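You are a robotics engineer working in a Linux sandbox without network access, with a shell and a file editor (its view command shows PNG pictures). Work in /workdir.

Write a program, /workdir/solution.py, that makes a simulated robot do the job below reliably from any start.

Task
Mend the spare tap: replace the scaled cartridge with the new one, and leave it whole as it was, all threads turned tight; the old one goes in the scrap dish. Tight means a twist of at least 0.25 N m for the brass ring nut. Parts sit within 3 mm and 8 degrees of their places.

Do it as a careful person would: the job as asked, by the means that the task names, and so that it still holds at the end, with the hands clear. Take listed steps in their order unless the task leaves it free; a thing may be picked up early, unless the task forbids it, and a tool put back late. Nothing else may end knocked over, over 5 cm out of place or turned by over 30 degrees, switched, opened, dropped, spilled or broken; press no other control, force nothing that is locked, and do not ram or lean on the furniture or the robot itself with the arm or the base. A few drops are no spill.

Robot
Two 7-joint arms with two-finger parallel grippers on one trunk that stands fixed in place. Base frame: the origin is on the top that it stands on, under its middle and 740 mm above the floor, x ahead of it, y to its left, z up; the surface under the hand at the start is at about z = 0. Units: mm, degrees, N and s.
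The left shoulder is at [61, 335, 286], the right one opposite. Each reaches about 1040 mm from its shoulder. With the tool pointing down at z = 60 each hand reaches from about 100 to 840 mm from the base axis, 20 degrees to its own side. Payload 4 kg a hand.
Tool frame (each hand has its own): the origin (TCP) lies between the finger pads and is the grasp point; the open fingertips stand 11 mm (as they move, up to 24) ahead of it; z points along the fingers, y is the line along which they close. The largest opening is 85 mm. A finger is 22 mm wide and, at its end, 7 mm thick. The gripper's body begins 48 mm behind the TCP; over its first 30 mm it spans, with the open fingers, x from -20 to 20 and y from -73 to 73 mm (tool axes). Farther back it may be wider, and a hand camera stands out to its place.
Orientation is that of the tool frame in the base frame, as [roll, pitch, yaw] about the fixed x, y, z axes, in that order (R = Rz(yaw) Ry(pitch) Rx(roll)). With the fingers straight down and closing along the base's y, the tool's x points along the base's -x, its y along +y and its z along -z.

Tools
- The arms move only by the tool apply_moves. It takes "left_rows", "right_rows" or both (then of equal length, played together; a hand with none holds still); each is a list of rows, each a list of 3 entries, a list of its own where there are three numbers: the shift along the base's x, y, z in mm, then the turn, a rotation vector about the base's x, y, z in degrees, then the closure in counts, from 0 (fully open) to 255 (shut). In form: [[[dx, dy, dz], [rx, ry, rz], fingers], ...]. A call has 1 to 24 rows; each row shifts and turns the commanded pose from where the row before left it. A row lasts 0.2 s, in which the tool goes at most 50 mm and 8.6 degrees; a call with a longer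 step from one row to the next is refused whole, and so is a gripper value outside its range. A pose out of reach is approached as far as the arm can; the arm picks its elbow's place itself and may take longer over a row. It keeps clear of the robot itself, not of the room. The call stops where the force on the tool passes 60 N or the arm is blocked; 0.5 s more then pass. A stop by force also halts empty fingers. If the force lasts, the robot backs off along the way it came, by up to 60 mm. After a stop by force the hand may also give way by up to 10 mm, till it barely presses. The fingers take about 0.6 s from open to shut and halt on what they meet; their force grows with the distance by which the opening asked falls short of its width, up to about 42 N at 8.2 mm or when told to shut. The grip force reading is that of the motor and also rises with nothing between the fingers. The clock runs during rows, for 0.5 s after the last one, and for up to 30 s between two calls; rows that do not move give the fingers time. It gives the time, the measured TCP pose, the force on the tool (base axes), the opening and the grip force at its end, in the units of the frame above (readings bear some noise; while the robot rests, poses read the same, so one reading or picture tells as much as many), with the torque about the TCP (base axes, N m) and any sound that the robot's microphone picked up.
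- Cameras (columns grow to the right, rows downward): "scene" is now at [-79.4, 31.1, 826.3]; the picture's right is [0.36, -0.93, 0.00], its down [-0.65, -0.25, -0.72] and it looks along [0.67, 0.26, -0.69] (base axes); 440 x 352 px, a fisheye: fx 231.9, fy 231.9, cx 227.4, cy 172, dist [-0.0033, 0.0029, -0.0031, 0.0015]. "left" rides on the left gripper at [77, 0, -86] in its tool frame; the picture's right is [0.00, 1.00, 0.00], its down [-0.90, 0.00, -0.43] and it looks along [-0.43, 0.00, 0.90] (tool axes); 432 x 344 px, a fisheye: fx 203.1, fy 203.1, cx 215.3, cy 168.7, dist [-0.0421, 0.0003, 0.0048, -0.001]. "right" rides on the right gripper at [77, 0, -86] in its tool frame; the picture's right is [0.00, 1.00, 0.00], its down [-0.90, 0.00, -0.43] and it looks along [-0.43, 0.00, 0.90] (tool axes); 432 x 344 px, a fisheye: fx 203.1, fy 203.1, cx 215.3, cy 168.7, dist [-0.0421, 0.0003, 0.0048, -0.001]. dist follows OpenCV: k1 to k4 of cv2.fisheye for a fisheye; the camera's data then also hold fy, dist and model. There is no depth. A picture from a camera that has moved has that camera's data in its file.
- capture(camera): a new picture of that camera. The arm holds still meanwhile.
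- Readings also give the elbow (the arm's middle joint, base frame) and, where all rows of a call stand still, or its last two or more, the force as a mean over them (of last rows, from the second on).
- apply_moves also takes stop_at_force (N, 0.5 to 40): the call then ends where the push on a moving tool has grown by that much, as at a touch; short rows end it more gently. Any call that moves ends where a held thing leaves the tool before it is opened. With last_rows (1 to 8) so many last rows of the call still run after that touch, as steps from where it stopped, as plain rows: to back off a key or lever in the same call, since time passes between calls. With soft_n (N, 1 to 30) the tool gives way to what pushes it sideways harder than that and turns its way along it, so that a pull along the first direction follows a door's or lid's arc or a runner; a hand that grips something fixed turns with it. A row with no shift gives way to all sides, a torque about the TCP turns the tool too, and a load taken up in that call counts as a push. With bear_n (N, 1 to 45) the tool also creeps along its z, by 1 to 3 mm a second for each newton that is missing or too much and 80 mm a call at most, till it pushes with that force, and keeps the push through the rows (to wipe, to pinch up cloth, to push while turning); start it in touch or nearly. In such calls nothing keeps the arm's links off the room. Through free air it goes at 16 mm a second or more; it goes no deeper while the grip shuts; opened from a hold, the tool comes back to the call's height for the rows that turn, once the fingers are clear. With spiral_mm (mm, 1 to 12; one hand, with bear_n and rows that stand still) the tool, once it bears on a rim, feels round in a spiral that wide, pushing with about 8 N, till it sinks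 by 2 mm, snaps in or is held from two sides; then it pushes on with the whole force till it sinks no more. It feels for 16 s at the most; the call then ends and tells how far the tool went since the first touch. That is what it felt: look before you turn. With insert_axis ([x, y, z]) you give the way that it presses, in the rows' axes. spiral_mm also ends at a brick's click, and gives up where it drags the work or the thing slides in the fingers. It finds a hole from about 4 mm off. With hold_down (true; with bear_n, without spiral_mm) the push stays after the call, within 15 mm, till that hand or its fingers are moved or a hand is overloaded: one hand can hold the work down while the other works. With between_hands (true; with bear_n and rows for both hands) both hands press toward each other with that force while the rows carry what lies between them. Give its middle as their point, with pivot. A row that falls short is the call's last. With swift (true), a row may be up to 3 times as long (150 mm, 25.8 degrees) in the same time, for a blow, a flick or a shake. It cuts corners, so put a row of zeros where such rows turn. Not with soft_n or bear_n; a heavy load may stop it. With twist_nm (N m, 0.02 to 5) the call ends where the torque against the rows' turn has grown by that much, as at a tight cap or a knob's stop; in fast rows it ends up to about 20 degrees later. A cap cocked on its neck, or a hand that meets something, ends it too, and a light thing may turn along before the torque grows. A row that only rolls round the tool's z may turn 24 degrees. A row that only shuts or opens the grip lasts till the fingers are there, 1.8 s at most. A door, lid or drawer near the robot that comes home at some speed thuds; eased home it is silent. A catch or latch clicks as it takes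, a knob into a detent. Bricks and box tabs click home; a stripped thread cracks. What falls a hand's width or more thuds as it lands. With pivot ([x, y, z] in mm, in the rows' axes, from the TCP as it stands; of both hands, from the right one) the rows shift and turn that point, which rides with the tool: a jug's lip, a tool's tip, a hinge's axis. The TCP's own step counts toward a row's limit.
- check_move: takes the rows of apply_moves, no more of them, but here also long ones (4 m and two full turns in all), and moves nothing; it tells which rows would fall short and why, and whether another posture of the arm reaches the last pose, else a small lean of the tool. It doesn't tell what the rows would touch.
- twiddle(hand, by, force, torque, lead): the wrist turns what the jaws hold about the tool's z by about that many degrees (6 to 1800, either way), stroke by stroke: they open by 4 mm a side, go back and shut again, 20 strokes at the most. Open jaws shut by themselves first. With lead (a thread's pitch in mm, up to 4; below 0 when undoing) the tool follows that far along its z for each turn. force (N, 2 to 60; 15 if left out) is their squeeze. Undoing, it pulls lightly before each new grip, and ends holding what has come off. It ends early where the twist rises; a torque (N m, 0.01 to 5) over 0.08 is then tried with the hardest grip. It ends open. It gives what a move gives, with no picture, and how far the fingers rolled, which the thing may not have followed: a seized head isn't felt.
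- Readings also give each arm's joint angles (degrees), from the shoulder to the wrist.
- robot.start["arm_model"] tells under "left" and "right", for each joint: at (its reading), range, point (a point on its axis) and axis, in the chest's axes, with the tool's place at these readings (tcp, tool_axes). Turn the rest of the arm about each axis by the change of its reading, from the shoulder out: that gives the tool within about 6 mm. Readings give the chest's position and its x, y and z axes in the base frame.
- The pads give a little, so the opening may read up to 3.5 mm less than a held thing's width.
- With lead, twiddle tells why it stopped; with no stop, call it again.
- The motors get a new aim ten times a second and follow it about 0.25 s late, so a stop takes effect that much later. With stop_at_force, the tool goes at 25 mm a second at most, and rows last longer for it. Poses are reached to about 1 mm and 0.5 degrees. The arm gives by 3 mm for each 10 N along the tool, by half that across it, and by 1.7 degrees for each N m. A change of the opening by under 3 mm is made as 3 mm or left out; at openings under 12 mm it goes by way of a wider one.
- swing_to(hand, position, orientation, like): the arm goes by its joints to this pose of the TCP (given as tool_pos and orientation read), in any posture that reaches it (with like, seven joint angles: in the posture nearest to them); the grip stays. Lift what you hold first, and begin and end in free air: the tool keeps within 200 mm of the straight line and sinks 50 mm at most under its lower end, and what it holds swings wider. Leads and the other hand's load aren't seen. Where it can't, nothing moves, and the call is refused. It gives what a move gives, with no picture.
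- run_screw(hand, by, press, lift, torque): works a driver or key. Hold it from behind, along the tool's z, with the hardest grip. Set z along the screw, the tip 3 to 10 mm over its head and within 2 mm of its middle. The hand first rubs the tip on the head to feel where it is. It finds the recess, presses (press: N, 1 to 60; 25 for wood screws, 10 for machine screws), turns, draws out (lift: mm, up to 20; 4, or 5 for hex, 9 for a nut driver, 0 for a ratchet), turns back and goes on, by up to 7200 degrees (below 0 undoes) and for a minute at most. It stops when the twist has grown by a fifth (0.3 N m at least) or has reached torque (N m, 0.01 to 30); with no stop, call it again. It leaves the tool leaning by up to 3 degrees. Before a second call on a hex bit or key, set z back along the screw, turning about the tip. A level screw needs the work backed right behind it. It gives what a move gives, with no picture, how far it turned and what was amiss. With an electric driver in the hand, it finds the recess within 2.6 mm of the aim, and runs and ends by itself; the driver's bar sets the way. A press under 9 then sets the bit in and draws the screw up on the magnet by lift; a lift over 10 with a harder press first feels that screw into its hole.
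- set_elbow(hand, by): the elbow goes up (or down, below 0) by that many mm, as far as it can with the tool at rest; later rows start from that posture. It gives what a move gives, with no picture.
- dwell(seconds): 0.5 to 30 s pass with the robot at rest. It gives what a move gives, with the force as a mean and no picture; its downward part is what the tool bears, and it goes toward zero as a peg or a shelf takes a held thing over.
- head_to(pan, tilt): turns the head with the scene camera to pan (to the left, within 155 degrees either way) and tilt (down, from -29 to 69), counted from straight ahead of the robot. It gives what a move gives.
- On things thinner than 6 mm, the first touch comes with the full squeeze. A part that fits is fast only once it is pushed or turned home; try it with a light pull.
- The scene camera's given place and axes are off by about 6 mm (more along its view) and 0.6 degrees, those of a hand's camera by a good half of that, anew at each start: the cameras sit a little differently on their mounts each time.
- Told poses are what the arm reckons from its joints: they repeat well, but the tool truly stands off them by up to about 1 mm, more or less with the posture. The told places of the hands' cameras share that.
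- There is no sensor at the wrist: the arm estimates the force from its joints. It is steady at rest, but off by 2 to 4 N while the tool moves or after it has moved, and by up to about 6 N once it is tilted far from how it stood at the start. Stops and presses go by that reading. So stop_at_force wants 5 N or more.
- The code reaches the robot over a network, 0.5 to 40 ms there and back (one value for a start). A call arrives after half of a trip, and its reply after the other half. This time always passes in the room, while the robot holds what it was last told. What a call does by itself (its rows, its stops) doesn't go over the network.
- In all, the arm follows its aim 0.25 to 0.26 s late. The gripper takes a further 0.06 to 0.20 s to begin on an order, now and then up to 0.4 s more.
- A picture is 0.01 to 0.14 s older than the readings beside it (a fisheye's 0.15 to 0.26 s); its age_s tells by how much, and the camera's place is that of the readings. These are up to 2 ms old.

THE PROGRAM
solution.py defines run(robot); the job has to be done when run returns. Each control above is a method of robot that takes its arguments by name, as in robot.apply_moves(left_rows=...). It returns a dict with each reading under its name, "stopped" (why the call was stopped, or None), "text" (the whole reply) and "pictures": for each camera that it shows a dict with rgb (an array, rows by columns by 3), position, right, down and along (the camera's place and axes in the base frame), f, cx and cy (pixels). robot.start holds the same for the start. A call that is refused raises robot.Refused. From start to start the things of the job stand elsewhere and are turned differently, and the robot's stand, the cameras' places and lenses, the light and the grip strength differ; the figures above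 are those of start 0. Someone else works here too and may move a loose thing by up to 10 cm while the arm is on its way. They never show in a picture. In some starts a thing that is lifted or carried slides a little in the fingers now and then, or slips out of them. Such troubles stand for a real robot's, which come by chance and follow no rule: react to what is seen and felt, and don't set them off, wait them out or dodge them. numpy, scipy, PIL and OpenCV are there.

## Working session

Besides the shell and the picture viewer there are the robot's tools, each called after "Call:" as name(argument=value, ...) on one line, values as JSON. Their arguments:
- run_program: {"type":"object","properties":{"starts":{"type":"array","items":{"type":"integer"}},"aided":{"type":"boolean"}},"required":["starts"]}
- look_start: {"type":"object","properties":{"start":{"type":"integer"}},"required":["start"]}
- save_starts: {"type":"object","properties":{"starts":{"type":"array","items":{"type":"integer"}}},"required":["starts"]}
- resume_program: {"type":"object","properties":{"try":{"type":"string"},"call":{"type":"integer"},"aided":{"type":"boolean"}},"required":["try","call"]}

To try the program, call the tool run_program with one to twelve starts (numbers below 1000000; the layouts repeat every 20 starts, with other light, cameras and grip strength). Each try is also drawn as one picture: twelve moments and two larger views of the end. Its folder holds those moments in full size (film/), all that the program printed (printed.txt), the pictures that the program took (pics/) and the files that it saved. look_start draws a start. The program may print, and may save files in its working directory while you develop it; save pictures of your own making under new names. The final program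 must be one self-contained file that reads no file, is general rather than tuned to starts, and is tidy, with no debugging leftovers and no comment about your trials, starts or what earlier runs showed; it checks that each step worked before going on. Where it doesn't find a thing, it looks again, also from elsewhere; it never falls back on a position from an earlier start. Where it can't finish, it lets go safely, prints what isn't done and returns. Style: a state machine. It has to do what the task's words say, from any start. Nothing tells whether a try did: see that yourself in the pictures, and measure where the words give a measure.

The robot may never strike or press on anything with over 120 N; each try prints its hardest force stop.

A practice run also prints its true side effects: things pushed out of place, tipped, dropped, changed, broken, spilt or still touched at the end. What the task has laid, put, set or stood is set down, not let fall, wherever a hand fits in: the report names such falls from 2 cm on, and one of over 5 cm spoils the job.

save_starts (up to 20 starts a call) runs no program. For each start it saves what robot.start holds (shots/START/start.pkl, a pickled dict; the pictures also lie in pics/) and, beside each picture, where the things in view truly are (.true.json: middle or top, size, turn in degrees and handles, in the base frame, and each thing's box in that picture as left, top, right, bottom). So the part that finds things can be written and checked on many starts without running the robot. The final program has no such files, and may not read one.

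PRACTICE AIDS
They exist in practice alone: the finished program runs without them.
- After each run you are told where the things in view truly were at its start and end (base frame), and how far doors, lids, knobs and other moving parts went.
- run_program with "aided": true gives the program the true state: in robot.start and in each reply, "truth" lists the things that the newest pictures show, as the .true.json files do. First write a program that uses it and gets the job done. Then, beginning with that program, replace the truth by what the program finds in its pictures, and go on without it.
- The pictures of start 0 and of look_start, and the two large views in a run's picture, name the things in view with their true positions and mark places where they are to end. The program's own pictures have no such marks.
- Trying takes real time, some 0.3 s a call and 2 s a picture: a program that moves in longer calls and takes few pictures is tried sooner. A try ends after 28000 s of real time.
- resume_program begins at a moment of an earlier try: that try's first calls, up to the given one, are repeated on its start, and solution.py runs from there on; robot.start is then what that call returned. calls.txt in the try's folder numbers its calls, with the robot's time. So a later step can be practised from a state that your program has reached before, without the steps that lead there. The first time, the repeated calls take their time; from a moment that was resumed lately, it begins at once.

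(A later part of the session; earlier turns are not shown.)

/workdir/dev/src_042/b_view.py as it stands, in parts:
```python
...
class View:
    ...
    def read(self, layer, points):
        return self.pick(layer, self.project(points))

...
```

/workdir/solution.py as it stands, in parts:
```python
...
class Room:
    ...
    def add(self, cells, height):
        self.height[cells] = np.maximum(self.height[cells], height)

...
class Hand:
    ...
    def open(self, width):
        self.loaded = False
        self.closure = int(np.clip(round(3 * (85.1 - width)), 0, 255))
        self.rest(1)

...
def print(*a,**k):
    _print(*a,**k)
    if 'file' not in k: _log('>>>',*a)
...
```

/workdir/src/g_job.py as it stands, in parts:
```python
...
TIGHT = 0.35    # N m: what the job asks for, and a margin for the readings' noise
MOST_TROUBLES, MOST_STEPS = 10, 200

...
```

```bash
cd /workdir; dev/build.sh final; awk 'length>120{print FILENAME": "FNR": "length}' solution.py; python3 -m pyflakes solution.py 2>&1 | head; python3 - <<'E'
import ast,re,collections
s=open('solution.py').read(); t=ast.parse(s)
words=collections.Counter(re.findall(r'[A-Za-z_]\w*',s))
names=set()
for n in ast.walk(t):
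    if isinstance(n,(ast.FunctionDef,ast.ClassDef)): names.add(n.name)
    if isinstance(n,ast.Name) and isinstance(n.ctx,ast.Store): names.add(n.id)
    if isinstance(n,ast.Attribute) and isinstance(n.ctx,ast.Store): names.add(n.attr)
    if isinstance(n,ast.arg): names.add(n.arg)
    if isinstance(n,ast.alias): names.add(n.asname or n.name)
print('once:',[n for n in names if words[n]<2])
E
grep -nE "open\(['\"]|pickle|truth|debug|TODO|start [0-9]" solution.py; cat src/b_view.py src/c_tap.py
```

```text
1644 solution.py
python3.13: No module named pyflakes
once: []

# ---------------------------------------------------------------- pictures

WOOD = (0.26, 0.36)    # the table's log R/G and log G/B, which set the white balance


def blur(layer, sigma):
    return cv2.GaussianBlur(layer, (0, 0), sigma)


class View:
    """A fisheye picture with its camera's pose and its colour classes."""

    def __init__(self, picture, hand=None, mount=np.zeros(6)):
        self.rgb = picture["rgb"].astype(np.float32)
        self.focal = np.array([picture["f"], picture.get("fy", picture["f"])])
        self.middle = np.array([picture["cx"], picture["cy"]])
        self.dist = np.array(picture["dist"], float)
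        self.told_place = np.array(picture["position"], float)
        u, _, vt = np.linalg.svd([picture["right"], picture["down"], picture["along"]])
        self.told_axes = u @ vt
        self.hand = hand
        self.remount(mount)

        smooth = blur(self.rgb, 0.7)
        red, green, blue = np.moveaxis(np.log(smooth + 6.0), 2, 0)
        ruddy, sallow, light = red - green, green - blue, smooth.mean(axis=2)
        woody = (np.abs(ruddy - WOOD[0]) < 0.18) & (np.abs(sallow - WOOD[1]) < 0.18) & (np.abs(light - 115) < 70)
        self.wood_light = 130.0
        if woody.sum() > 3000:
            ruddy, sallow = (hue - np.median(hue[woody]) + usual for hue, usual in zip((ruddy, sallow), WOOD))
            self.wood_light = float(np.median(light[woody]))
        self.ruddy, self.sallow, self.light = ruddy.astype(np.float32), sallow.astype(np.float32), light
        ruddy, sallow = self.ruddy, self.sallow
        self.shade = np.log(light + 15.0)
        self.wood = (ramp(ruddy, 0.06, 0.13) * ramp(ruddy, 0.56, 0.48)
                     * ramp(sallow, 0.15, 0.22) * ramp(sallow, 0.62, 0.54))
        self.teal = (ramp(ruddy, 0.05, -0.01) * ramp(sallow, -0.24, -0.16)
                     * ramp(sallow, 0.14, 0.08) * ramp(light, 230, 200))
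        self.red = ramp(ruddy - sallow, 0.2, 0.4)
        self.blue = ramp(sallow, 0.06, -0.12) * ramp(ruddy + sallow, 0.05, -0.2)
        self.brass = np.maximum(ramp(sallow, 0.46, 0.58), ramp(smooth[..., 1], 232, 246))
        palest = np.interp(light, [165, 250], [0.38, 0.125])    # the wood loses colour in a glare
        self.grey = (ramp((ruddy + sallow) / palest, 1.2, 0.8)
                     * np.maximum(ramp(ruddy, -0.07, -0.01), ramp(light, 170, 200)))
        self.grey += (0.5 - self.grey) * ramp(light, 45, 25)
        self.grey = np.minimum(self.grey, 0.5 + 0.5 * ramp(light / self.wood_light, 0.5, 0.7))

    @cached_property
    def mottled(self):
        """Brown like the wood, but deeper in colour, and spotted where the wood has a grain."""
        brown = cv2.erode(self.wood.astype(np.float32), np.ones((3, 3)))
        depth = self.ruddy + self.sallow
        depth = brown * (depth - blur(depth * brown, 30) / (blur(brown, 30) + 1e-4))
        dy, dx = np.gradient(blur(depth, 0.7) - blur(depth, 2.5))
        xx, xy, yy = (blur(brown * product, 2.5) for product in (dx * dx, dx * dy, dy * dy))
        spots = np.sqrt(np.maximum((xx + yy) / 2 - np.hypot((xx - yy) / 2, xy), 0))
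        usual = np.median(spots[brown > 0.9]) if brown.max() > 0.9 else 1.0
        sign = cv2.morphologyEx(np.log(spots / usual + 0.5) + 7 * blur(depth, 1), cv2.MORPH_CLOSE, np.ones((9, 9)))
        enough = np.maximum(0.55 * cv2.dilate(blur(sign, 2), np.ones((15, 15))), 1.1)
        return (self.wood * ramp(sign - enough, 0.0, 0.4)).astype(np.float32)

    def remount(self, mount):
        """Correct the told pose by a shift and a turn in the camera's own axes."""
        self.place = self.told_place + mount[:3] @ self.told_axes
        self.axes = cv2.Rodrigues(np.radians(mount[3:6]))[0] @ self.told_axes

    def project(self, points):
        ray = (points - self.place) @ self.axes.T
        side = np.hypot(ray[..., 0], ray[..., 1]) + 1e-9
        angle = np.arctan2(side, ray[..., 2])
        bent = angle * np.polyval(np.append(self.dist[::-1], 1.0), angle ** 2)
        return ray[..., :2] * (bent / side)[..., None] * self.focal + self.middle

    @staticmethod
    def pick(layer, pixels):
        flat = pixels.reshape(-1, 2).astype(np.float32)
        padded = np.pad(flat, ((0, -len(flat) % 256), (0, 0))).reshape(-1, 256, 2)
        values = cv2.remap(layer, padded, None, cv2.INTER_LINEAR)
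        return values.reshape(-1, *layer.shape[2:])[:len(flat)].reshape(pixels.shape[:-1] + layer.shape[2:])

    def read(self, layer, points):
        return self.pick(layer, self.project(points))

    def shows(self, points):
        """Which points lie in the picture and are not behind the gripper."""
        pixels = self.project(points)
        seen = (np.hypot(*np.moveaxis((pixels - self.middle) / self.focal, -1, 0)) < 1.02)
        seen &= (pixels > 4).all(-1) & (pixels < np.array(self.rgb.shape[1::-1]) - 5).all(-1)
        if self.hand is None:
            return seen
        tcp, axes, opening = self.hand
        eye = (self.place - tcp) @ axes
        ray = (points - self.place) @ axes
        for x in (-20.0, -12.0, 0.0, 12.0, 20.0):
            share = (x - eye[0]) / np.minimum(ray[..., 0], -1e-6)
            side = np.abs(eye[1] + share * ray[..., 1]) - opening / 2
            ahead = eye[2] + share * ray[..., 2]
            tip = fingertip(opening) + 3.0
            finger = (abs(x) < 15) & (ahead < tip) & (side > -2) & (side < 13 + 0.55 * (tip - ahead))
            links = (ahead < tip - 42) & (side > 0.6 * (ahead - tip + 42)) & (side < 45)
            palm = (ahead < -46) & (side < 45)
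            seen &= ~((finger | links | palm) & (share < 1.0))
        return seen


def fingertip(opening):
    """How far the fingertips stand ahead of the TCP."""
    return float(np.interp(opening, [0, 35, 50, 62, 74, 85], [24, 23.6, 21.5, 19, 15.5, 11]))


class Grid:
    """Square cells on a level plane."""

    def __init__(self, low, high, cell):
        self.low, self.cell = np.array(low[:2], float), cell
        x, y = (np.arange(low[i], high[i], cell) for i in (0, 1))
        self.xy = np.stack(np.meshgrid(x, y, indexing="ij"), -1)

    def points(self, z):
        return np.dstack([self.xy, np.full(self.xy.shape[:2], float(z))])

    def index(self, points):
        index = np.rint((points[..., :2] - self.low) / self.cell).astype(int)
        index = np.clip(index, 0, np.array(self.xy.shape[:2]) - 1)
        return index[..., 0], index[..., 1]

    def box(self, middle, yaw, size):
        return (np.abs((self.xy - middle[:2]) @ turn("z", yaw)[:2, :2]) <= np.array(size) / 2).all(axis=2)

    def disc(self, middle, radius):
        return np.linalg.norm(self.xy - middle[:2], axis=2) <= radius


TABLE = Grid((-40, -620), (720, 520), 4.0)


def morph(cells, operation, size):
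    return cv2.morphologyEx(cells.astype(np.uint8), operation, np.ones((int(size / TABLE.cell) | 1,) * 2, np.uint8)) > 0


def rim_points(size, yaw, step, margin=0.0):
    """Points round a level rectangle about the origin, and their outward normals."""
    points, normals = [], []
    for quarter in range(4):
        out, along = heading(yaw + 90 * quarter), heading(yaw + 90 * quarter + 90)
        half = size[1 - quarter % 2] / 2 - margin
        for offset in np.linspace(-half, half, int(2 * half / step) + 1):
            points.append(out * size[quarter % 2] / 2 + along * offset)
            normals.append(out)
    return np.array(points), np.array(normals)


def find_rectangle(inside, outside, size, gap):
    """The middle, yaw and score of the rectangle on TABLE that best parts two classes."""
    reach = int((np.hypot(*size) / 2 + gap) / TABLE.cell) + 2
    best = (0.0, None, 0.0)
    for yaw in np.arange(0.0, 180.0, 4.0):
        points, normals = rim_points(size, yaw, 6.0, 8.0)
        shares = []
        for layer, side in ((inside, -gap), (outside, gap)):
            kernel = np.zeros((2 * reach + 1,) * 2, np.float32)
            index = np.rint((points + side * normals)[:, :2] / TABLE.cell).astype(int) + reach
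            np.add.at(kernel, tuple(index.T), 1.0 / len(points))
            shares.append(cv2.filter2D(layer.astype(np.float32), -1, kernel, borderType=cv2.BORDER_CONSTANT))
        score = blur(shares[0] * shares[1], 1.0)
        cell = np.unravel_index(score.argmax(), score.shape)
        if score[cell] > best[0]:
            best = (float(score[cell]), at(TABLE.xy[cell], 0), yaw)
    return best


def table_layer(views, name, z):
    """The most that any of the views shows of a colour class on each cell of TABLE."""
    points = TABLE.points(z)
    return np.max([view.read(getattr(view, name), points) * view.shows(points) for view in views], axis=0)


# ---------------------------------------------------------------- the tap

PLATE_SIZE, PLATE_EDGE, PLATE_TOP, PLATE_OFFSET = (180.0, 140.0), 8.0, 12.0, 30.0
DOTS_HEIGHT, DOTS_APART = 154.3, 8.0


@dataclass
class Tap:
    """The foot of the tap's axis and the direction of its spout."""
    place: np.ndarray
    yaw: float

    def plate_middle(self):
        return self.place + PLATE_OFFSET * heading(self.yaw)

    def reversed(self):
        """The other pose that has its plate in the same place."""
        return Tap(2 * self.plate_middle() - self.place, self.yaw + 180)

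    def outline(self, eye):
        """Points where the plate ends against the table for this eye, and their normals."""
        points, normals = rim_points(PLATE_SIZE, self.yaw, 5.0, 8.0)
        points = points + self.plate_middle()
        facing = ((eye - points) * normals).sum(axis=1) > 0
        return points + np.where(facing, 0.0, PLATE_EDGE)[:, None] * UP, normals

    def hides(self, eye, points):
        """Which points the tap's body, spout or lever may cover."""
        hidden = np.zeros(points.shape[:-1], bool)
        along, across = heading(self.yaw), heading(self.yaw + 90)
        for z in np.arange(10.0, 175.0, 8.0):
            share = (z - eye[2]) / (points[..., 2] - eye[2])
            spot = eye + share[..., None] * (points - eye) - self.place
            u, v = spot @ along, spot @ across
            hidden |= np.hypot(u, v) < 31
            if 55 < z < 100 or z > 145:
                hidden |= (u > 0) & (u < (138 if z < 100 else 99)) & (np.abs(v) < 19)
        return hidden


def find_tap(views, like=0.0):
    """A rough pose of the tap, from its dark plate on the table, or None.

    Of the two ways that the spout may point, it is the one nearer to the yaw given.
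    """
    score, middle, yaw = find_rectangle(
        table_layer(views, "teal", PLATE_EDGE), table_layer(views, "wood", 0), PLATE_SIZE, 8.0)
    yaw = like + wrap(2 * (yaw - like)) / 2
    return Tap(middle - PLATE_OFFSET * heading(yaw), yaw) if score > 0.25 else None


def dot_contrast(views, tap):
    """How plainly the handle's red and blue dots show over the axis of this pose."""
    spots = Grid(tap.place - 8, tap.place + 9, 1.0).points(DOTS_HEIGHT)
    aside = DOTS_APART / 2 * heading(tap.yaw + 90)
    return sum((view.read(view.ruddy, spots - aside) - view.read(view.ruddy, spots + aside)).max() for view in views)


def plate_edges(view, tap, reach):
    """Where the plate's outline is seen: the points' numbers, their pixels and normals."""
    points, normals = tap.outline(view.place)
    pixels = view.project(points)
    tangent = view.project(points + np.cross(UP, normals)) - pixels
    across = tangent[:, ::-1] * [1, -1] / np.linalg.norm(tangent, axis=1)[:, None]
    across *= np.sign(((view.project(points + normals) - pixels) * across).sum(axis=1))[:, None]
    steps = np.arange(-reach - 4, reach + 4.01, 0.25)
    lines = pixels[:, None] + steps[:, None] * across[:, None]
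    teal, wood = view.pick(view.teal, lines), view.pick(view.wood, lines)
    red = view.pick(view.rgb, lines) @ np.array([1.0, 0.0, -0.7], np.float32)
    slope = (red[:, 20:-12] - red[:, 12:-20]) * teal[:, :-32] * np.maximum(wood[:, 32:], 0.3)
    clear = np.ones(len(points), bool)
    for side in (-6.0, 6.0):
        clear &= view.shows(points + side * normals) & ~tap.hides(view.place, points + side * normals)
    numbers, found = [], []
    for i in np.flatnonzero(clear & (slope.max(axis=1) > 5)):
        stretch = red[i, slope[i].argmax():][2:31]
        low, high = stretch[:3].mean(), stretch[-3:].mean()
        if high - low > 12:
            bright = np.clip((stretch - low) / (high - low), -0.1, 1.1)
            offset = steps[slope[i].argmax() + 30] + 0.125 - 0.25 * bright.sum()
            numbers.append(i)
            found.append(pixels[i] + offset * across[i])
    return numbers, np.reshape(found, (-1, 2)), across[numbers]


def fit_tap(views, tap, mount=None):
    """Refine the tap's pose on the plate's edges, and the camera's mount if one is given.

    Returns the pose, or None if the edges do not bear it out, and the mount.
    """
    state = np.concatenate([tap.place[:2], [tap.yaw, 0.0], [] if mount is None else mount])

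    def pose(values):
        if mount is not None:
            for view in views:
                view.remount(values[4:])
        return Tap(at(values, 0), values[2])

    def misses(values, edges):
        guess = pose(values)
        return np.concatenate([
            ((view.project(guess.outline(view.place)[0][numbers]) - pixels) * across).sum(axis=1) + values[3]
            for view, (numbers, pixels, across) in zip(views, edges)])

    def cost(values, edges):
        prior = values[3:] / np.array([0.5, 3, 3, 3, 0.4, 0.4, 0.4])[:len(values) - 3]
        return np.concatenate([misses(values, edges), 0.5 * prior])

    for reach in (9, 4, 2):
        edges = [plate_edges(view, pose(state), reach) for view in views]
        if sum(len(numbers) for numbers, _, _ in edges) < 20:
            return None, mount
        state = least_squares(cost, state, args=(edges,), loss="cauchy", f_scale=reach / 5, max_nfev=20).x
    fitting = np.abs(misses(state, edges)) < 0.8
    normals = rim_points(PLATE_SIZE, 0, 5.0, 8.0)[1][np.concatenate([numbers for numbers, _, _ in edges]).astype(int)]
    if np.abs(normals[fitting, :2]).sum(axis=0).min() < 8 * len(views) or fitting.mean() < 0.7:
        return None, mount
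    return pose(state), (None if mount is None else state[4:])
```

```bash
cd /workdir; cp -r src dev/src_045; cp solution.py dev/final_045.py; md5sum solution.py
```

```text
c0ca94c6c96bc1f38d76d27539183afc  solution.py
```

Call:
run_program(starts=[446,447,448,449,450,451,452,453,454,455,456,457])

```text
start 446: the program ran to its end; ended at 638 s after 396 calls; force stops 0; side effects: none; picture: runs/045_start446/film.png
truly, at the start (base frame, mm): spare mixer tap middle [393.0, -23.0, 52.0], turned -127.0 degrees; new cartridge middle [463.0, 235.0, 41.0], turned 105.0 degrees; chrome dome cover middle [414.0, 5.0, 111.0], turned -127.0 degrees; mixer handle middle [393.0, -22.0, 149.0], turned -127.0 degrees; scrap dish top [339.0, -325.0, 4.0], turned -117.0 degrees; cartridge board middle [400.0, 215.0, 4.0], turned -121.0 degrees; spare tap leaflet middle [629.0, -50.0, 133.0], turned -91.0 degrees; scrap dish middle [339.0, -325.0, 13.0], turned -117.0 degrees
truly, at the end (base frame, mm): spare mixer tap middle [393.0, -23.0, 52.0], turned -127.0 degrees; new cartridge middle [414.0, 6.0, 113.0], turned 81.0 degrees; chrome dome cover middle [413.0, 5.0, 111.0], turned 143.0 degrees; mixer handle middle [393.0, -22.0, 149.0], turned -126.0 degrees; scaled cartridge middle [342.0, -324.0, 37.0], turned 174.0 degrees; scrap dish top [339.0, -325.0, 4.0], turned -117.0 degrees; spare tap leaflet middle [629.0, -50.0, 133.0], turned -91.0 degrees; cartridge board middle [400.0, 215.0, 4.0], turned -121.0 degrees
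The ring nut took a twist of 0.59 N m.
The tap is mended.

start 447: the program ran to its end; ended at 612 s after 379 calls; force stops 0; side effects: none; picture: runs/045_start447/film.png
truly, at the start (base frame, mm): spare mixer tap middle [188.0, -14.0, 52.0], turned -132.0 degrees; new cartridge middle [308.0, 241.0, 41.0], turned 139.0 degrees; chrome dome cover middle [212.0, 12.0, 111.0], turned -132.0 degrees; mixer handle middle [189.0, -14.0, 149.0], turned -132.0 degrees; scrap dish top [299.0, -288.0, 4.0], turned -67.0 degrees; spare tap leaflet middle [564.0, -93.0, 133.0], turned -82.0 degrees; scrap dish middle [299.0, -288.0, 13.0], turned -67.0 degrees; cartridge board middle [320.0, 197.0, 4.0], turned -75.0 degrees
truly, at the end (base frame, mm): spare mixer tap middle [189.0, -14.0, 52.0], turned -132.0 degrees; new cartridge middle [212.0, 12.0, 113.0], turned 32.0 degrees; chrome dome cover middle [212.0, 12.0, 111.0], turned 67.0 degrees; mixer handle middle [189.0, -14.0, 149.0], turned -132.0 degrees; scaled cartridge middle [294.0, -288.0, 37.0], turned -170.0 degrees; scrap dish top [299.0, -288.0, 4.0], turned -67.0 degrees; cartridge board middle [320.0, 197.0, 4.0], turned -74.0 degrees; coarse filter middle [-15.0, -155.0, 30.0], turned -96.0 degrees; mill crank middle [-15.0, 125.0, 13.0], turned -178.0 degrees; spare tap leaflet middle [564.0, -93.0, 133.0], turned -82.0 degrees; scrap dish middle [299.0, -288.0, 13.0], turned -67.0 degrees
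The ring nut took a twist of 0.67 N m.
The tap is mended.

start 448: the program ran to its end; ended at 1185 s after 723 calls; force stops 0; side effects: none; picture: runs/045_start448/film.png
truly, at the start (base frame, mm): spare mixer tap middle [351.0, -3.0, 52.0], turned -117.0 degrees; new cartridge middle [278.0, 265.0, 41.0], turned -152.0 degrees; chrome dome cover middle [366.0, 29.0, 111.0], turned -117.0 degrees; mixer handle middle [351.0, -2.0, 149.0], turned -117.0 degrees; scrap dish top [363.0, -252.0, 4.0], turned -53.0 degrees; cartridge board middle [298.0, 230.0, 4.0], turned -125.0 degrees; spare tap leaflet middle [591.0, -60.0, 133.0], turned -92.0 degrees; scrap dish middle [363.0, -252.0, 13.0], turned -53.0 degrees
truly, at the end (base frame, mm): spare mixer tap middle [351.0, -2.0, 52.0], turned -117.0 degrees; new cartridge middle [366.0, 28.0, 113.0], turned 108.0 degrees; chrome dome cover middle [367.0, 29.0, 111.0], turned 119.0 degrees; mixer handle middle [351.0, -2.0, 149.0], turned -117.0 degrees; scaled cartridge middle [365.0, -252.0, 37.0], turned -165.0 degrees; scrap dish top [363.0, -252.0, 4.0], turned -53.0 degrees; spare tap leaflet middle [591.0, -61.0, 133.0], turned -93.0 degrees; cartridge board middle [298.0, 230.0, 4.0], turned -125.0 degrees; scrap dish middle [363.0, -252.0, 13.0], turned -53.0 degrees
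offer (ring nut): the part slipped out of the fingers
pick_off (ring nut): it is not on the tap
fetch (ring nut): the part slipped out of the fingers
fetch (ring nut): the part slipped out of the fingers
fetch (ring nut): the part slipped out of the fingers
stand_up (ring nut): the part slipped out of the fingers
park (ring nut): the part slipped out of the fingers
The ring nut took a twist of 0.61 N m.
The tap is mended.

start 449: the program ran to its end; ended at 590 s after 355 calls; force stops 0; side effects: none; picture: runs/045_start449/film.png
truly, at the start (base frame, mm): spare mixer tap middle [401.0, -9.0, 52.0], turned -61.0 degrees; new cartridge middle [418.0, 193.0, 41.0], turned -103.0 degrees; chrome dome cover middle [384.0, 21.0, 111.0], turned -61.0 degrees; mixer handle middle [401.0, -9.0, 149.0], turned -61.0 degrees; scrap dish top [354.0, -232.0, 4.0], turned -72.0 degrees; cartridge board middle [361.0, 215.0, 4.0], turned -90.0 degrees; scrap dish middle [354.0, -232.0, 13.0], turned -72.0 degrees; spare tap leaflet middle [640.0, -24.0, 133.0], turned -93.0 degrees
truly, at the end (base frame, mm): spare mixer tap middle [401.0, -9.0, 52.0], turned -61.0 degrees; new cartridge middle [384.0, 21.0, 113.0], turned -129.0 degrees; chrome dome cover middle [384.0, 21.0, 111.0], turned -146.0 degrees; mixer handle middle [401.0, -9.0, 149.0], turned -61.0 degrees; scaled cartridge middle [356.0, -232.0, 37.0], turned -159.0 degrees; scrap dish top [354.0, -232.0, 4.0], turned -72.0 degrees; spare tap leaflet middle [640.0, -24.0, 133.0], turned -93.0 degrees; cartridge board middle [361.0, 215.0, 4.0], turned -90.0 degrees; scrap dish middle [354.0, -232.0, 13.0], turned -72.0 degrees
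The ring nut took a twist of 0.62 N m.
The tap is mended.

start 450: the program ran to its end; ended at 631 s after 395 calls; force stops 0; side effects: none; picture: runs/045_start450/film.png
truly, at the start (base frame, mm): spare mixer tap middle [288.0, 24.0, 52.0], turned -106.0 degrees; new cartridge middle [405.0, 217.0, 41.0], turned 113.0 degrees; chrome dome cover middle [298.0, 57.0, 111.0], turned -106.0 degrees; mixer handle middle [288.0, 24.0, 149.0], turned -106.0 degrees; scrap dish top [344.0, -238.0, 4.0], turned -86.0 degrees; cartridge board middle [362.0, 251.0, 4.0], turned -110.0 degrees; scrap dish middle [344.0, -238.0, 13.0], turned -86.0 degrees; spare tap leaflet middle [612.0, 40.0, 133.0], turned -98.0 degrees
truly, at the end (base frame, mm): spare mixer tap middle [288.0, 24.0, 52.0], turned -106.0 degrees; new cartridge middle [297.0, 57.0, 113.0], turned 41.0 degrees; chrome dome cover middle [298.0, 58.0, 111.0], turned 159.0 degrees; mixer handle middle [289.0, 24.0, 149.0], turned -105.0 degrees; scaled cartridge middle [348.0, -239.0, 37.0], turned -162.0 degrees; scrap dish top [344.0, -238.0, 4.0], turned -86.0 degrees; cartridge board middle [362.0, 251.0, 4.0], turned -110.0 degrees; spare tap leaflet middle [612.0, 40.0, 133.0], turned -98.0 degrees; coarse filter middle [35.0, -105.0, 30.0], turned -95.0 degrees; mill crank middle [35.0, 175.0, 13.0], turned -178.0 degrees; scrap dish middle [344.0, -238.0, 13.0], turned -86.0 degrees
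The ring nut took a twist of 0.58 N m.
The tap is mended.

start 451: the program ran to its end; ended at 771 s after 465 calls; force stops 0; side effects: none; picture: runs/045_start451/film.png
truly, at the start (base frame, mm): spare mixer tap middle [271.0, 34.0, 52.0], turned -57.0 degrees; new cartridge middle [481.0, 168.0, 17.0], turned 62.0 degrees; chrome dome cover middle [252.0, 63.0, 111.0], turned -57.0 degrees; mixer handle middle [271.0, 34.0, 149.0], turned -57.0 degrees; scrap dish top [330.0, -275.0, 4.0], turned -84.0 degrees; cartridge board middle [401.0, 263.0, 4.0], turned -114.0 degrees; spare tap leaflet middle [614.0, 16.0, 133.0], turned -91.0 degrees
truly, at the end (base frame, mm): spare mixer tap middle [271.0, 34.0, 52.0], turned -57.0 degrees; new cartridge middle [251.0, 63.0, 113.0], turned 101.0 degrees; chrome dome cover middle [252.0, 63.0, 111.0], turned -58.0 degrees; mixer handle middle [271.0, 35.0, 149.0], turned -56.0 degrees; scaled cartridge middle [331.0, -276.0, 37.0], turned -167.0 degrees; scrap dish top [330.0, -275.0, 4.0], turned -84.0 degrees; mill crank middle [35.0, 175.0, 13.0], turned -178.0 degrees; coarse filter middle [35.0, -105.0, 30.0], turned -96.0 degrees; cartridge board middle [401.0, 263.0, 4.0], turned -114.0 degrees; spare tap leaflet middle [614.0, 16.0, 133.0], turned -91.0 degrees
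The ring nut took a twist of 0.56 N m.
The tap is mended.

start 452: the program ran to its end; ended at 620 s after 380 calls; force stops 0; side effects: none; picture: runs/045_start452/film.png
truly, at the start (base frame, mm): spare mixer tap middle [355.0, -12.0, 52.0], turned -46.0 degrees; new cartridge middle [305.0, 198.0, 41.0], turned 48.0 degrees; chrome dome cover middle [330.0, 13.0, 111.0], turned -46.0 degrees; mixer handle middle [354.0, -12.0, 149.0], turned -46.0 degrees; scrap dish top [284.0, -234.0, 4.0], turned -125.0 degrees; scrap dish middle [284.0, -234.0, 13.0], turned -125.0 degrees; spare tap leaflet middle [599.0, -41.0, 133.0], turned -90.0 degrees; cartridge board middle [350.0, 228.0, 4.0], turned -58.0 degrees
truly, at the end (base frame, mm): spare mixer tap middle [354.0, -12.0, 52.0], turned -46.0 degrees; new cartridge middle [330.0, 13.0, 113.0], turned 26.0 degrees; chrome dome cover middle [330.0, 13.0, 111.0], turned -47.0 degrees; mixer handle middle [353.0, -12.0, 149.0], turned -48.0 degrees; scaled cartridge middle [299.0, -229.0, 37.0], turned -155.0 degrees; scrap dish top [284.0, -234.0, 4.0], turned -125.0 degrees; spare tap leaflet middle [599.0, -41.0, 133.0], turned -90.0 degrees; cartridge board middle [350.0, 228.0, 4.0], turned -58.0 degrees; scrap dish middle [284.0, -234.0, 13.0], turned -125.0 degrees
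The ring nut took a twist of 0.77 N m.
The tap is mended.

start 453: the program ran to its end; ended at 637 s after 397 calls; force stops 0; side effects: none; picture: runs/045_start453/film.png
truly, at the start (base frame, mm): spare mixer tap middle [281.0, -19.0, 52.0], turned -133.0 degrees; new cartridge middle [210.0, 259.0, 41.0], turned 58.0 degrees; chrome dome cover middle [305.0, 6.0, 111.0], turned -133.0 degrees; mixer handle middle [281.0, -19.0, 149.0], turned -133.0 degrees; scrap dish top [269.0, -253.0, 4.0], turned -60.0 degrees; spare tap leaflet middle [527.0, 51.0, 133.0], turned -93.0 degrees; cartridge board middle [240.0, 222.0, 4.0], turned -70.0 degrees; scrap dish middle [269.0, -253.0, 13.0], turned -60.0 degrees
truly, at the end (base frame, mm): spare mixer tap middle [279.0, -18.0, 52.0], turned -132.0 degrees; new cartridge middle [303.0, 8.0, 113.0], turned -12.0 degrees; chrome dome cover middle [303.0, 8.0, 111.0], turned 129.0 degrees; mixer handle middle [280.0, -17.0, 149.0], turned -133.0 degrees; scaled cartridge middle [262.0, -252.0, 37.0], turned -158.0 degrees; scrap dish top [269.0, -253.0, 4.0], turned -60.0 degrees; spare tap leaflet middle [527.0, 51.0, 133.0], turned -93.0 degrees; cartridge board middle [240.0, 222.0, 4.0], turned -70.0 degrees; scrap dish middle [269.0, -253.0, 13.0], turned -60.0 degrees
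fetch (new cartridge): the part slipped out of the fingers
The ring nut took a twist of 0.58 N m.
The tap is mended.

start 454: the program ran to its end; ended at 587 s after 362 calls; force stops 0; side effects: none; picture: runs/045_start454/film.png
truly, at the start (base frame, mm): spare mixer tap middle [293.0, 24.0, 52.0], turned -40.0 degrees; new cartridge middle [253.0, 250.0, 41.0], turned -112.0 degrees; chrome dome cover middle [267.0, 46.0, 111.0], turned -40.0 degrees; mixer handle middle [293.0, 24.0, 149.0], turned -40.0 degrees; scrap dish top [286.0, -271.0, 4.0], turned -83.0 degrees; spare tap leaflet middle [530.0, -6.0, 133.0], turned -92.0 degrees; cartridge board middle [276.0, 260.0, 4.0], turned -90.0 degrees; scrap dish middle [286.0, -271.0, 13.0], turned -83.0 degrees
truly, at the end (base frame, mm): spare mixer tap middle [293.0, 24.0, 52.0], turned -40.0 degrees; new cartridge middle [266.0, 45.0, 113.0], turned -136.0 degrees; chrome dome cover middle [266.0, 46.0, 111.0], turned -125.0 degrees; mixer handle middle [292.0, 24.0, 149.0], turned -40.0 degrees; scaled cartridge middle [283.0, -274.0, 37.0], turned -164.0 degrees; scrap dish top [286.0, -271.0, 4.0], turned -83.0 degrees; spare tap leaflet middle [530.0, -6.0, 133.0], turned -92.0 degrees; cartridge board middle [276.0, 260.0, 4.0], turned -90.0 degrees
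The ring nut took a twist of 0.62 N m.
The tap is mended.

start 455: the program ran to its end; ended at 574 s after 357 calls; force stops 0; side effects: none; picture: runs/045_start455/film.png
truly, at the start (base frame, mm): spare mixer tap middle [213.0, 18.0, 52.0], turned -125.0 degrees; new cartridge middle [253.0, 209.0, 41.0], turned -136.0 degrees; chrome dome cover middle [233.0, 46.0, 111.0], turned -125.0 degrees; mixer handle middle [213.0, 18.0, 149.0], turned -125.0 degrees; scrap dish top [361.0, -231.0, 4.0], turned -108.0 degrees; spare tap leaflet middle [578.0, -27.0, 133.0], turned -95.0 degrees; scrap dish middle [361.0, -231.0, 13.0], turned -108.0 degrees; cartridge board middle [283.0, 259.0, 4.0], turned -68.0 degrees
truly, at the end (base frame, mm): spare mixer tap middle [213.0, 18.0, 52.0], turned -125.0 degrees; new cartridge middle [233.0, 46.0, 113.0], turned 118.0 degrees; chrome dome cover middle [233.0, 46.0, 111.0], turned 147.0 degrees; mixer handle middle [214.0, 18.0, 149.0], turned -124.0 degrees; scaled cartridge middle [361.0, -231.0, 37.0], turned -161.0 degrees; scrap dish top [361.0, -231.0, 4.0], turned -108.0 degrees; cartridge board middle [283.0, 259.0, 4.0], turned -68.0 degrees; coarse filter middle [-15.0, -105.0, 30.0], turned -96.0 degrees; spare tap leaflet middle [578.0, -27.0, 133.0], turned -95.0 degrees; mill crank middle [-15.0, 175.0, 13.0], turned -178.0 degrees; scrap dish middle [361.0, -231.0, 13.0], turned -108.0 degrees
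The ring nut took a twist of 0.62 N m.
The tap is mended.

start 456: the program ran to its end; ended at 599 s after 369 calls; force stops 0; side effects: none; picture: runs/045_start456/film.png
truly, at the start (base frame, mm): spare mixer tap middle [275.0, 35.0, 52.0], turned -152.0 degrees; new cartridge middle [417.0, 231.0, 41.0], turned 115.0 degrees; chrome dome cover middle [306.0, 52.0, 111.0], turned -152.0 degrees; mixer handle middle [276.0, 36.0, 149.0], turned -152.0 degrees; scrap dish top [412.0, -253.0, 4.0], turned -84.0 degrees; cartridge board middle [385.0, 259.0, 4.0], turned -88.0 degrees; spare tap leaflet middle [621.0, -44.0, 133.0], turned -86.0 degrees
truly, at the end (base frame, mm): spare mixer tap middle [275.0, 35.0, 52.0], turned -152.0 degrees; new cartridge middle [307.0, 52.0, 113.0], turned 32.0 degrees; chrome dome cover middle [306.0, 52.0, 111.0], turned 154.0 degrees; mixer handle middle [276.0, 35.0, 149.0], turned -151.0 degrees; scaled cartridge middle [415.0, -251.0, 37.0], turned -167.0 degrees; scrap dish top [412.0, -253.0, 4.0], turned -84.0 degrees; cartridge board middle [385.0, 259.0, 4.0], turned -88.0 degrees; spare tap leaflet middle [621.0, -44.0, 133.0], turned -86.0 degrees; coarse filter middle [35.0, -105.0, 30.0], turned -96.0 degrees; mill crank middle [35.0, 175.0, 13.0], turned -178.0 degrees
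The ring nut took a twist of 0.87 N m.
The tap is mended.

start 457: the program ran to its end; ended at 775 s after 473 calls; force stops 0; side effects: none; picture: runs/045_start457/film.png
truly, at the start (base frame, mm): spare mixer tap middle [391.0, -108.0, 52.0], turned -71.0 degrees; new cartridge middle [356.0, 189.0, 41.0], turned -159.0 degrees; chrome dome cover middle [380.0, -76.0, 111.0], turned -71.0 degrees; mixer handle middle [391.0, -108.0, 149.0], turned -71.0 degrees; scrap dish top [345.0, -324.0, 4.0], turned -86.0 degrees; scrap dish middle [345.0, -324.0, 13.0], turned -86.0 degrees; spare tap leaflet middle [617.0, -119.0, 133.0], turned -95.0 degrees; cartridge board middle [338.0, 133.0, 4.0], turned -71.0 degrees
truly, at the end (base frame, mm): spare mixer tap middle [391.0, -108.0, 52.0], turned -71.0 degrees; new cartridge middle [380.0, -76.0, 113.0], turned 160.0 degrees; chrome dome cover middle [379.0, -75.0, 111.0], turned 2.0 degrees; mixer handle middle [390.0, -108.0, 149.0], turned -71.0 degrees; scaled cartridge middle [348.0, -324.0, 37.0], turned -178.0 degrees; scrap dish top [345.0, -324.0, 4.0], turned -86.0 degrees; spare tap leaflet middle [617.0, -119.0, 133.0], turned -95.0 degrees; cartridge board middle [338.0, 133.0, 4.0], turned -71.0 degrees; scrap dish middle [345.0, -324.0, 13.0], turned -86.0 degrees
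The ring nut took a twist of 0.67 N m.
offer (dome cover): the part slipped out of the fingers
The tap is mended.
```

View /workdir/runs/045_start448/film.png

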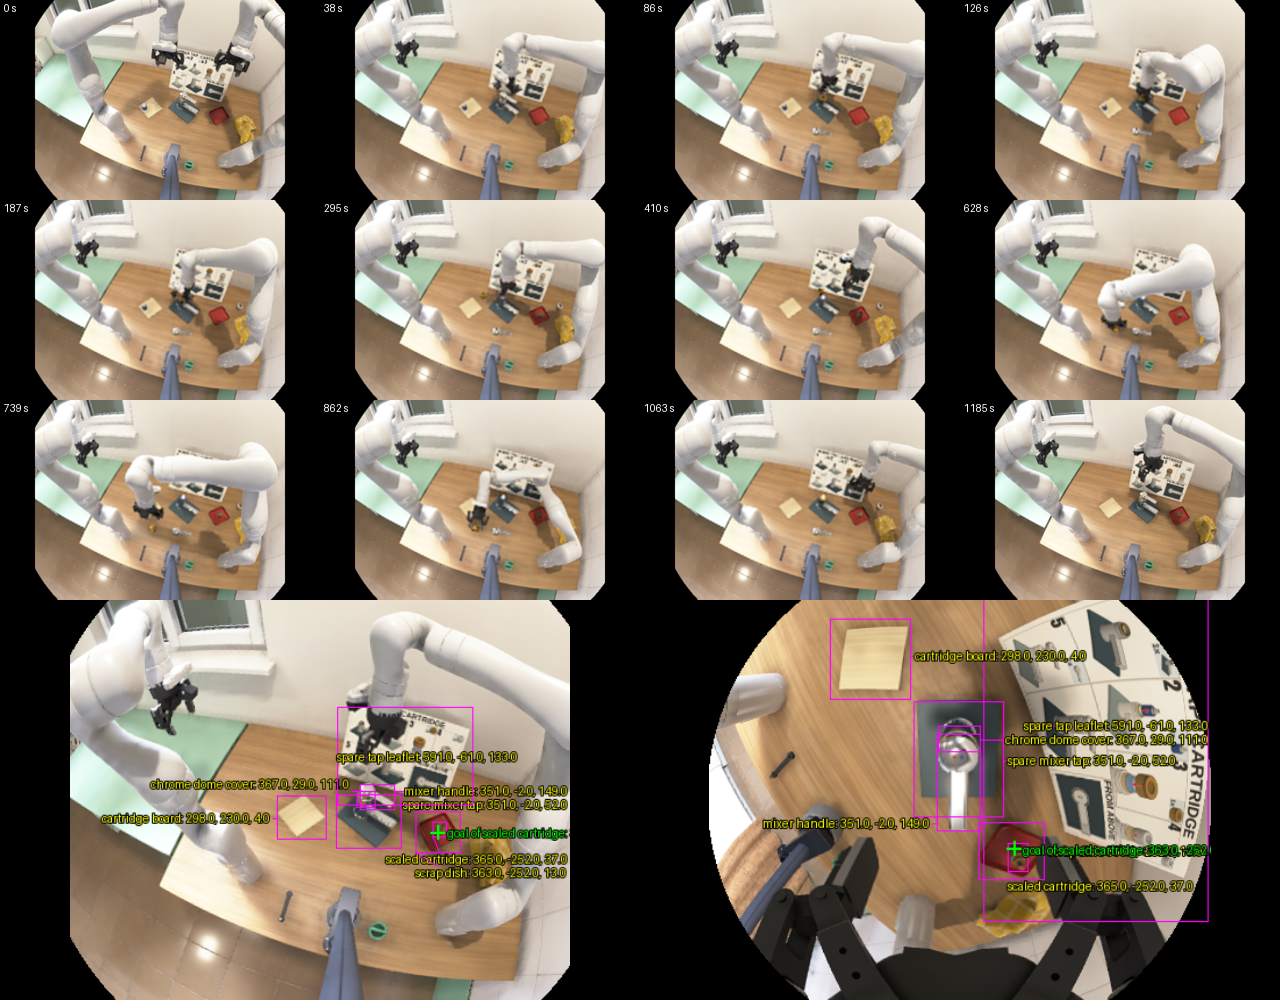

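View /workdir/runs/045_start457/film.png

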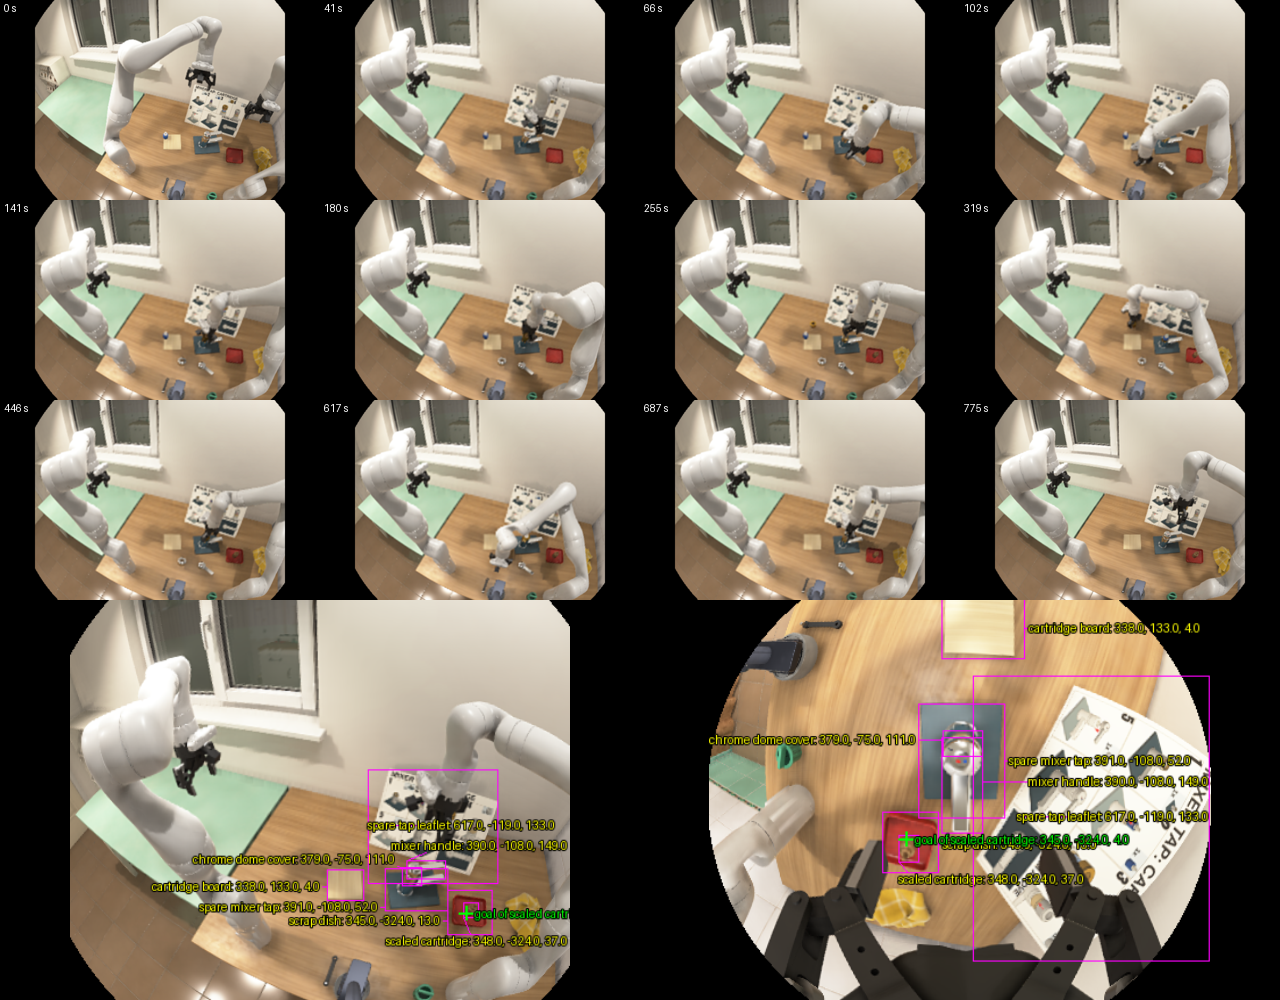

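View /workdir/runs/045_start453/film.png

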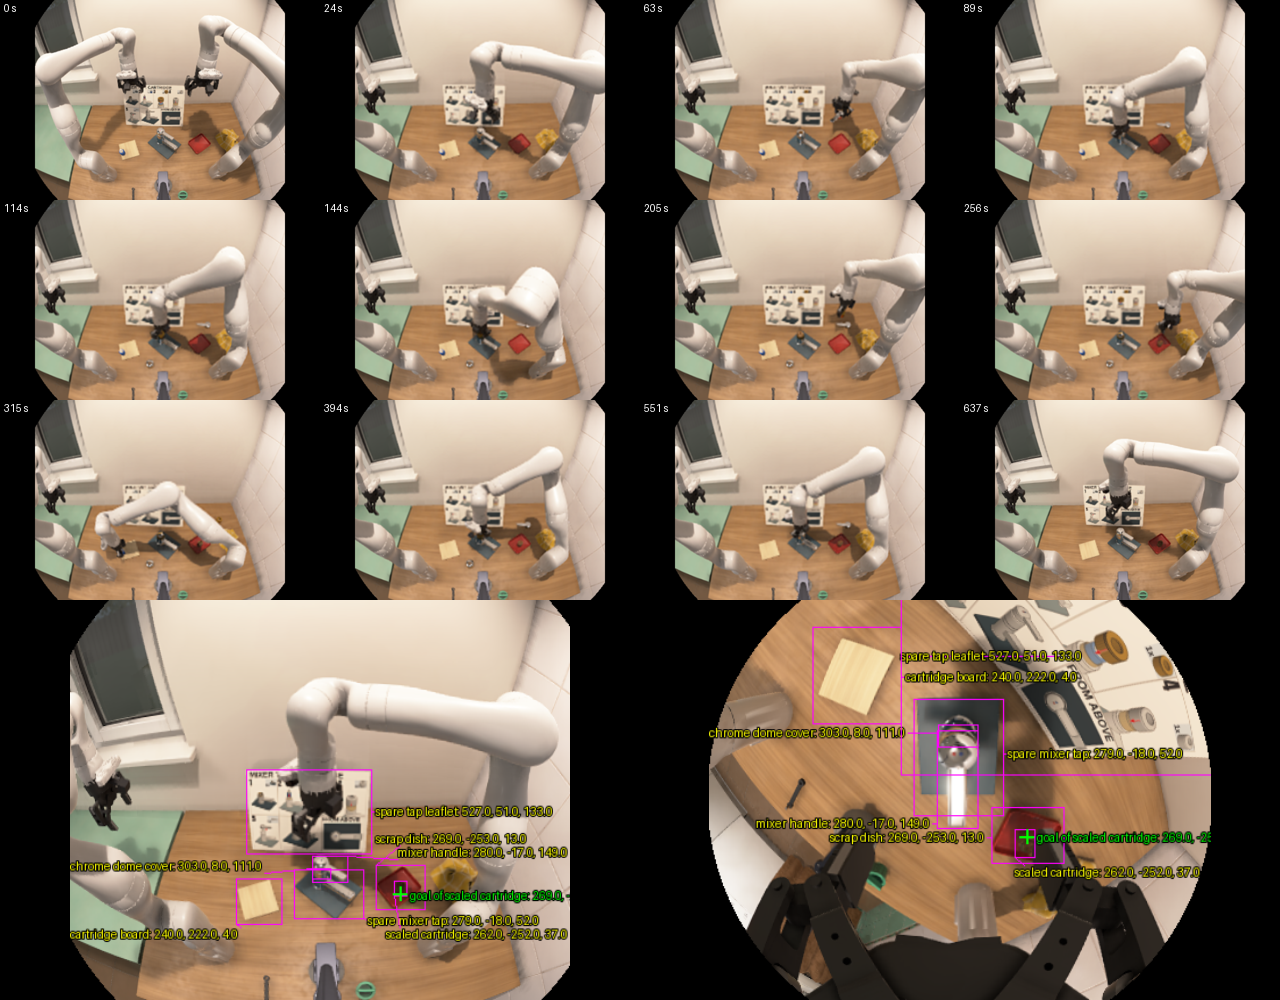

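```bash
cd /workdir; sed -i 's/^MOST_TROUBLES, MOST_STEPS = 10, 200/MOST_TROUBLES, MOST_STEPS = 16, 300/' src/g_job.py; dev/build.sh final; diff solution.py dev/final_045.py; md5sum solution.py
```

```text
1644 solution.py
1030c1030
< MOST_TROUBLES, MOST_STEPS = 16, 300
---
> MOST_TROUBLES, MOST_STEPS = 10, 200
79fbe7980e02b4de6fe7d9a42af54baa  solution.py
```

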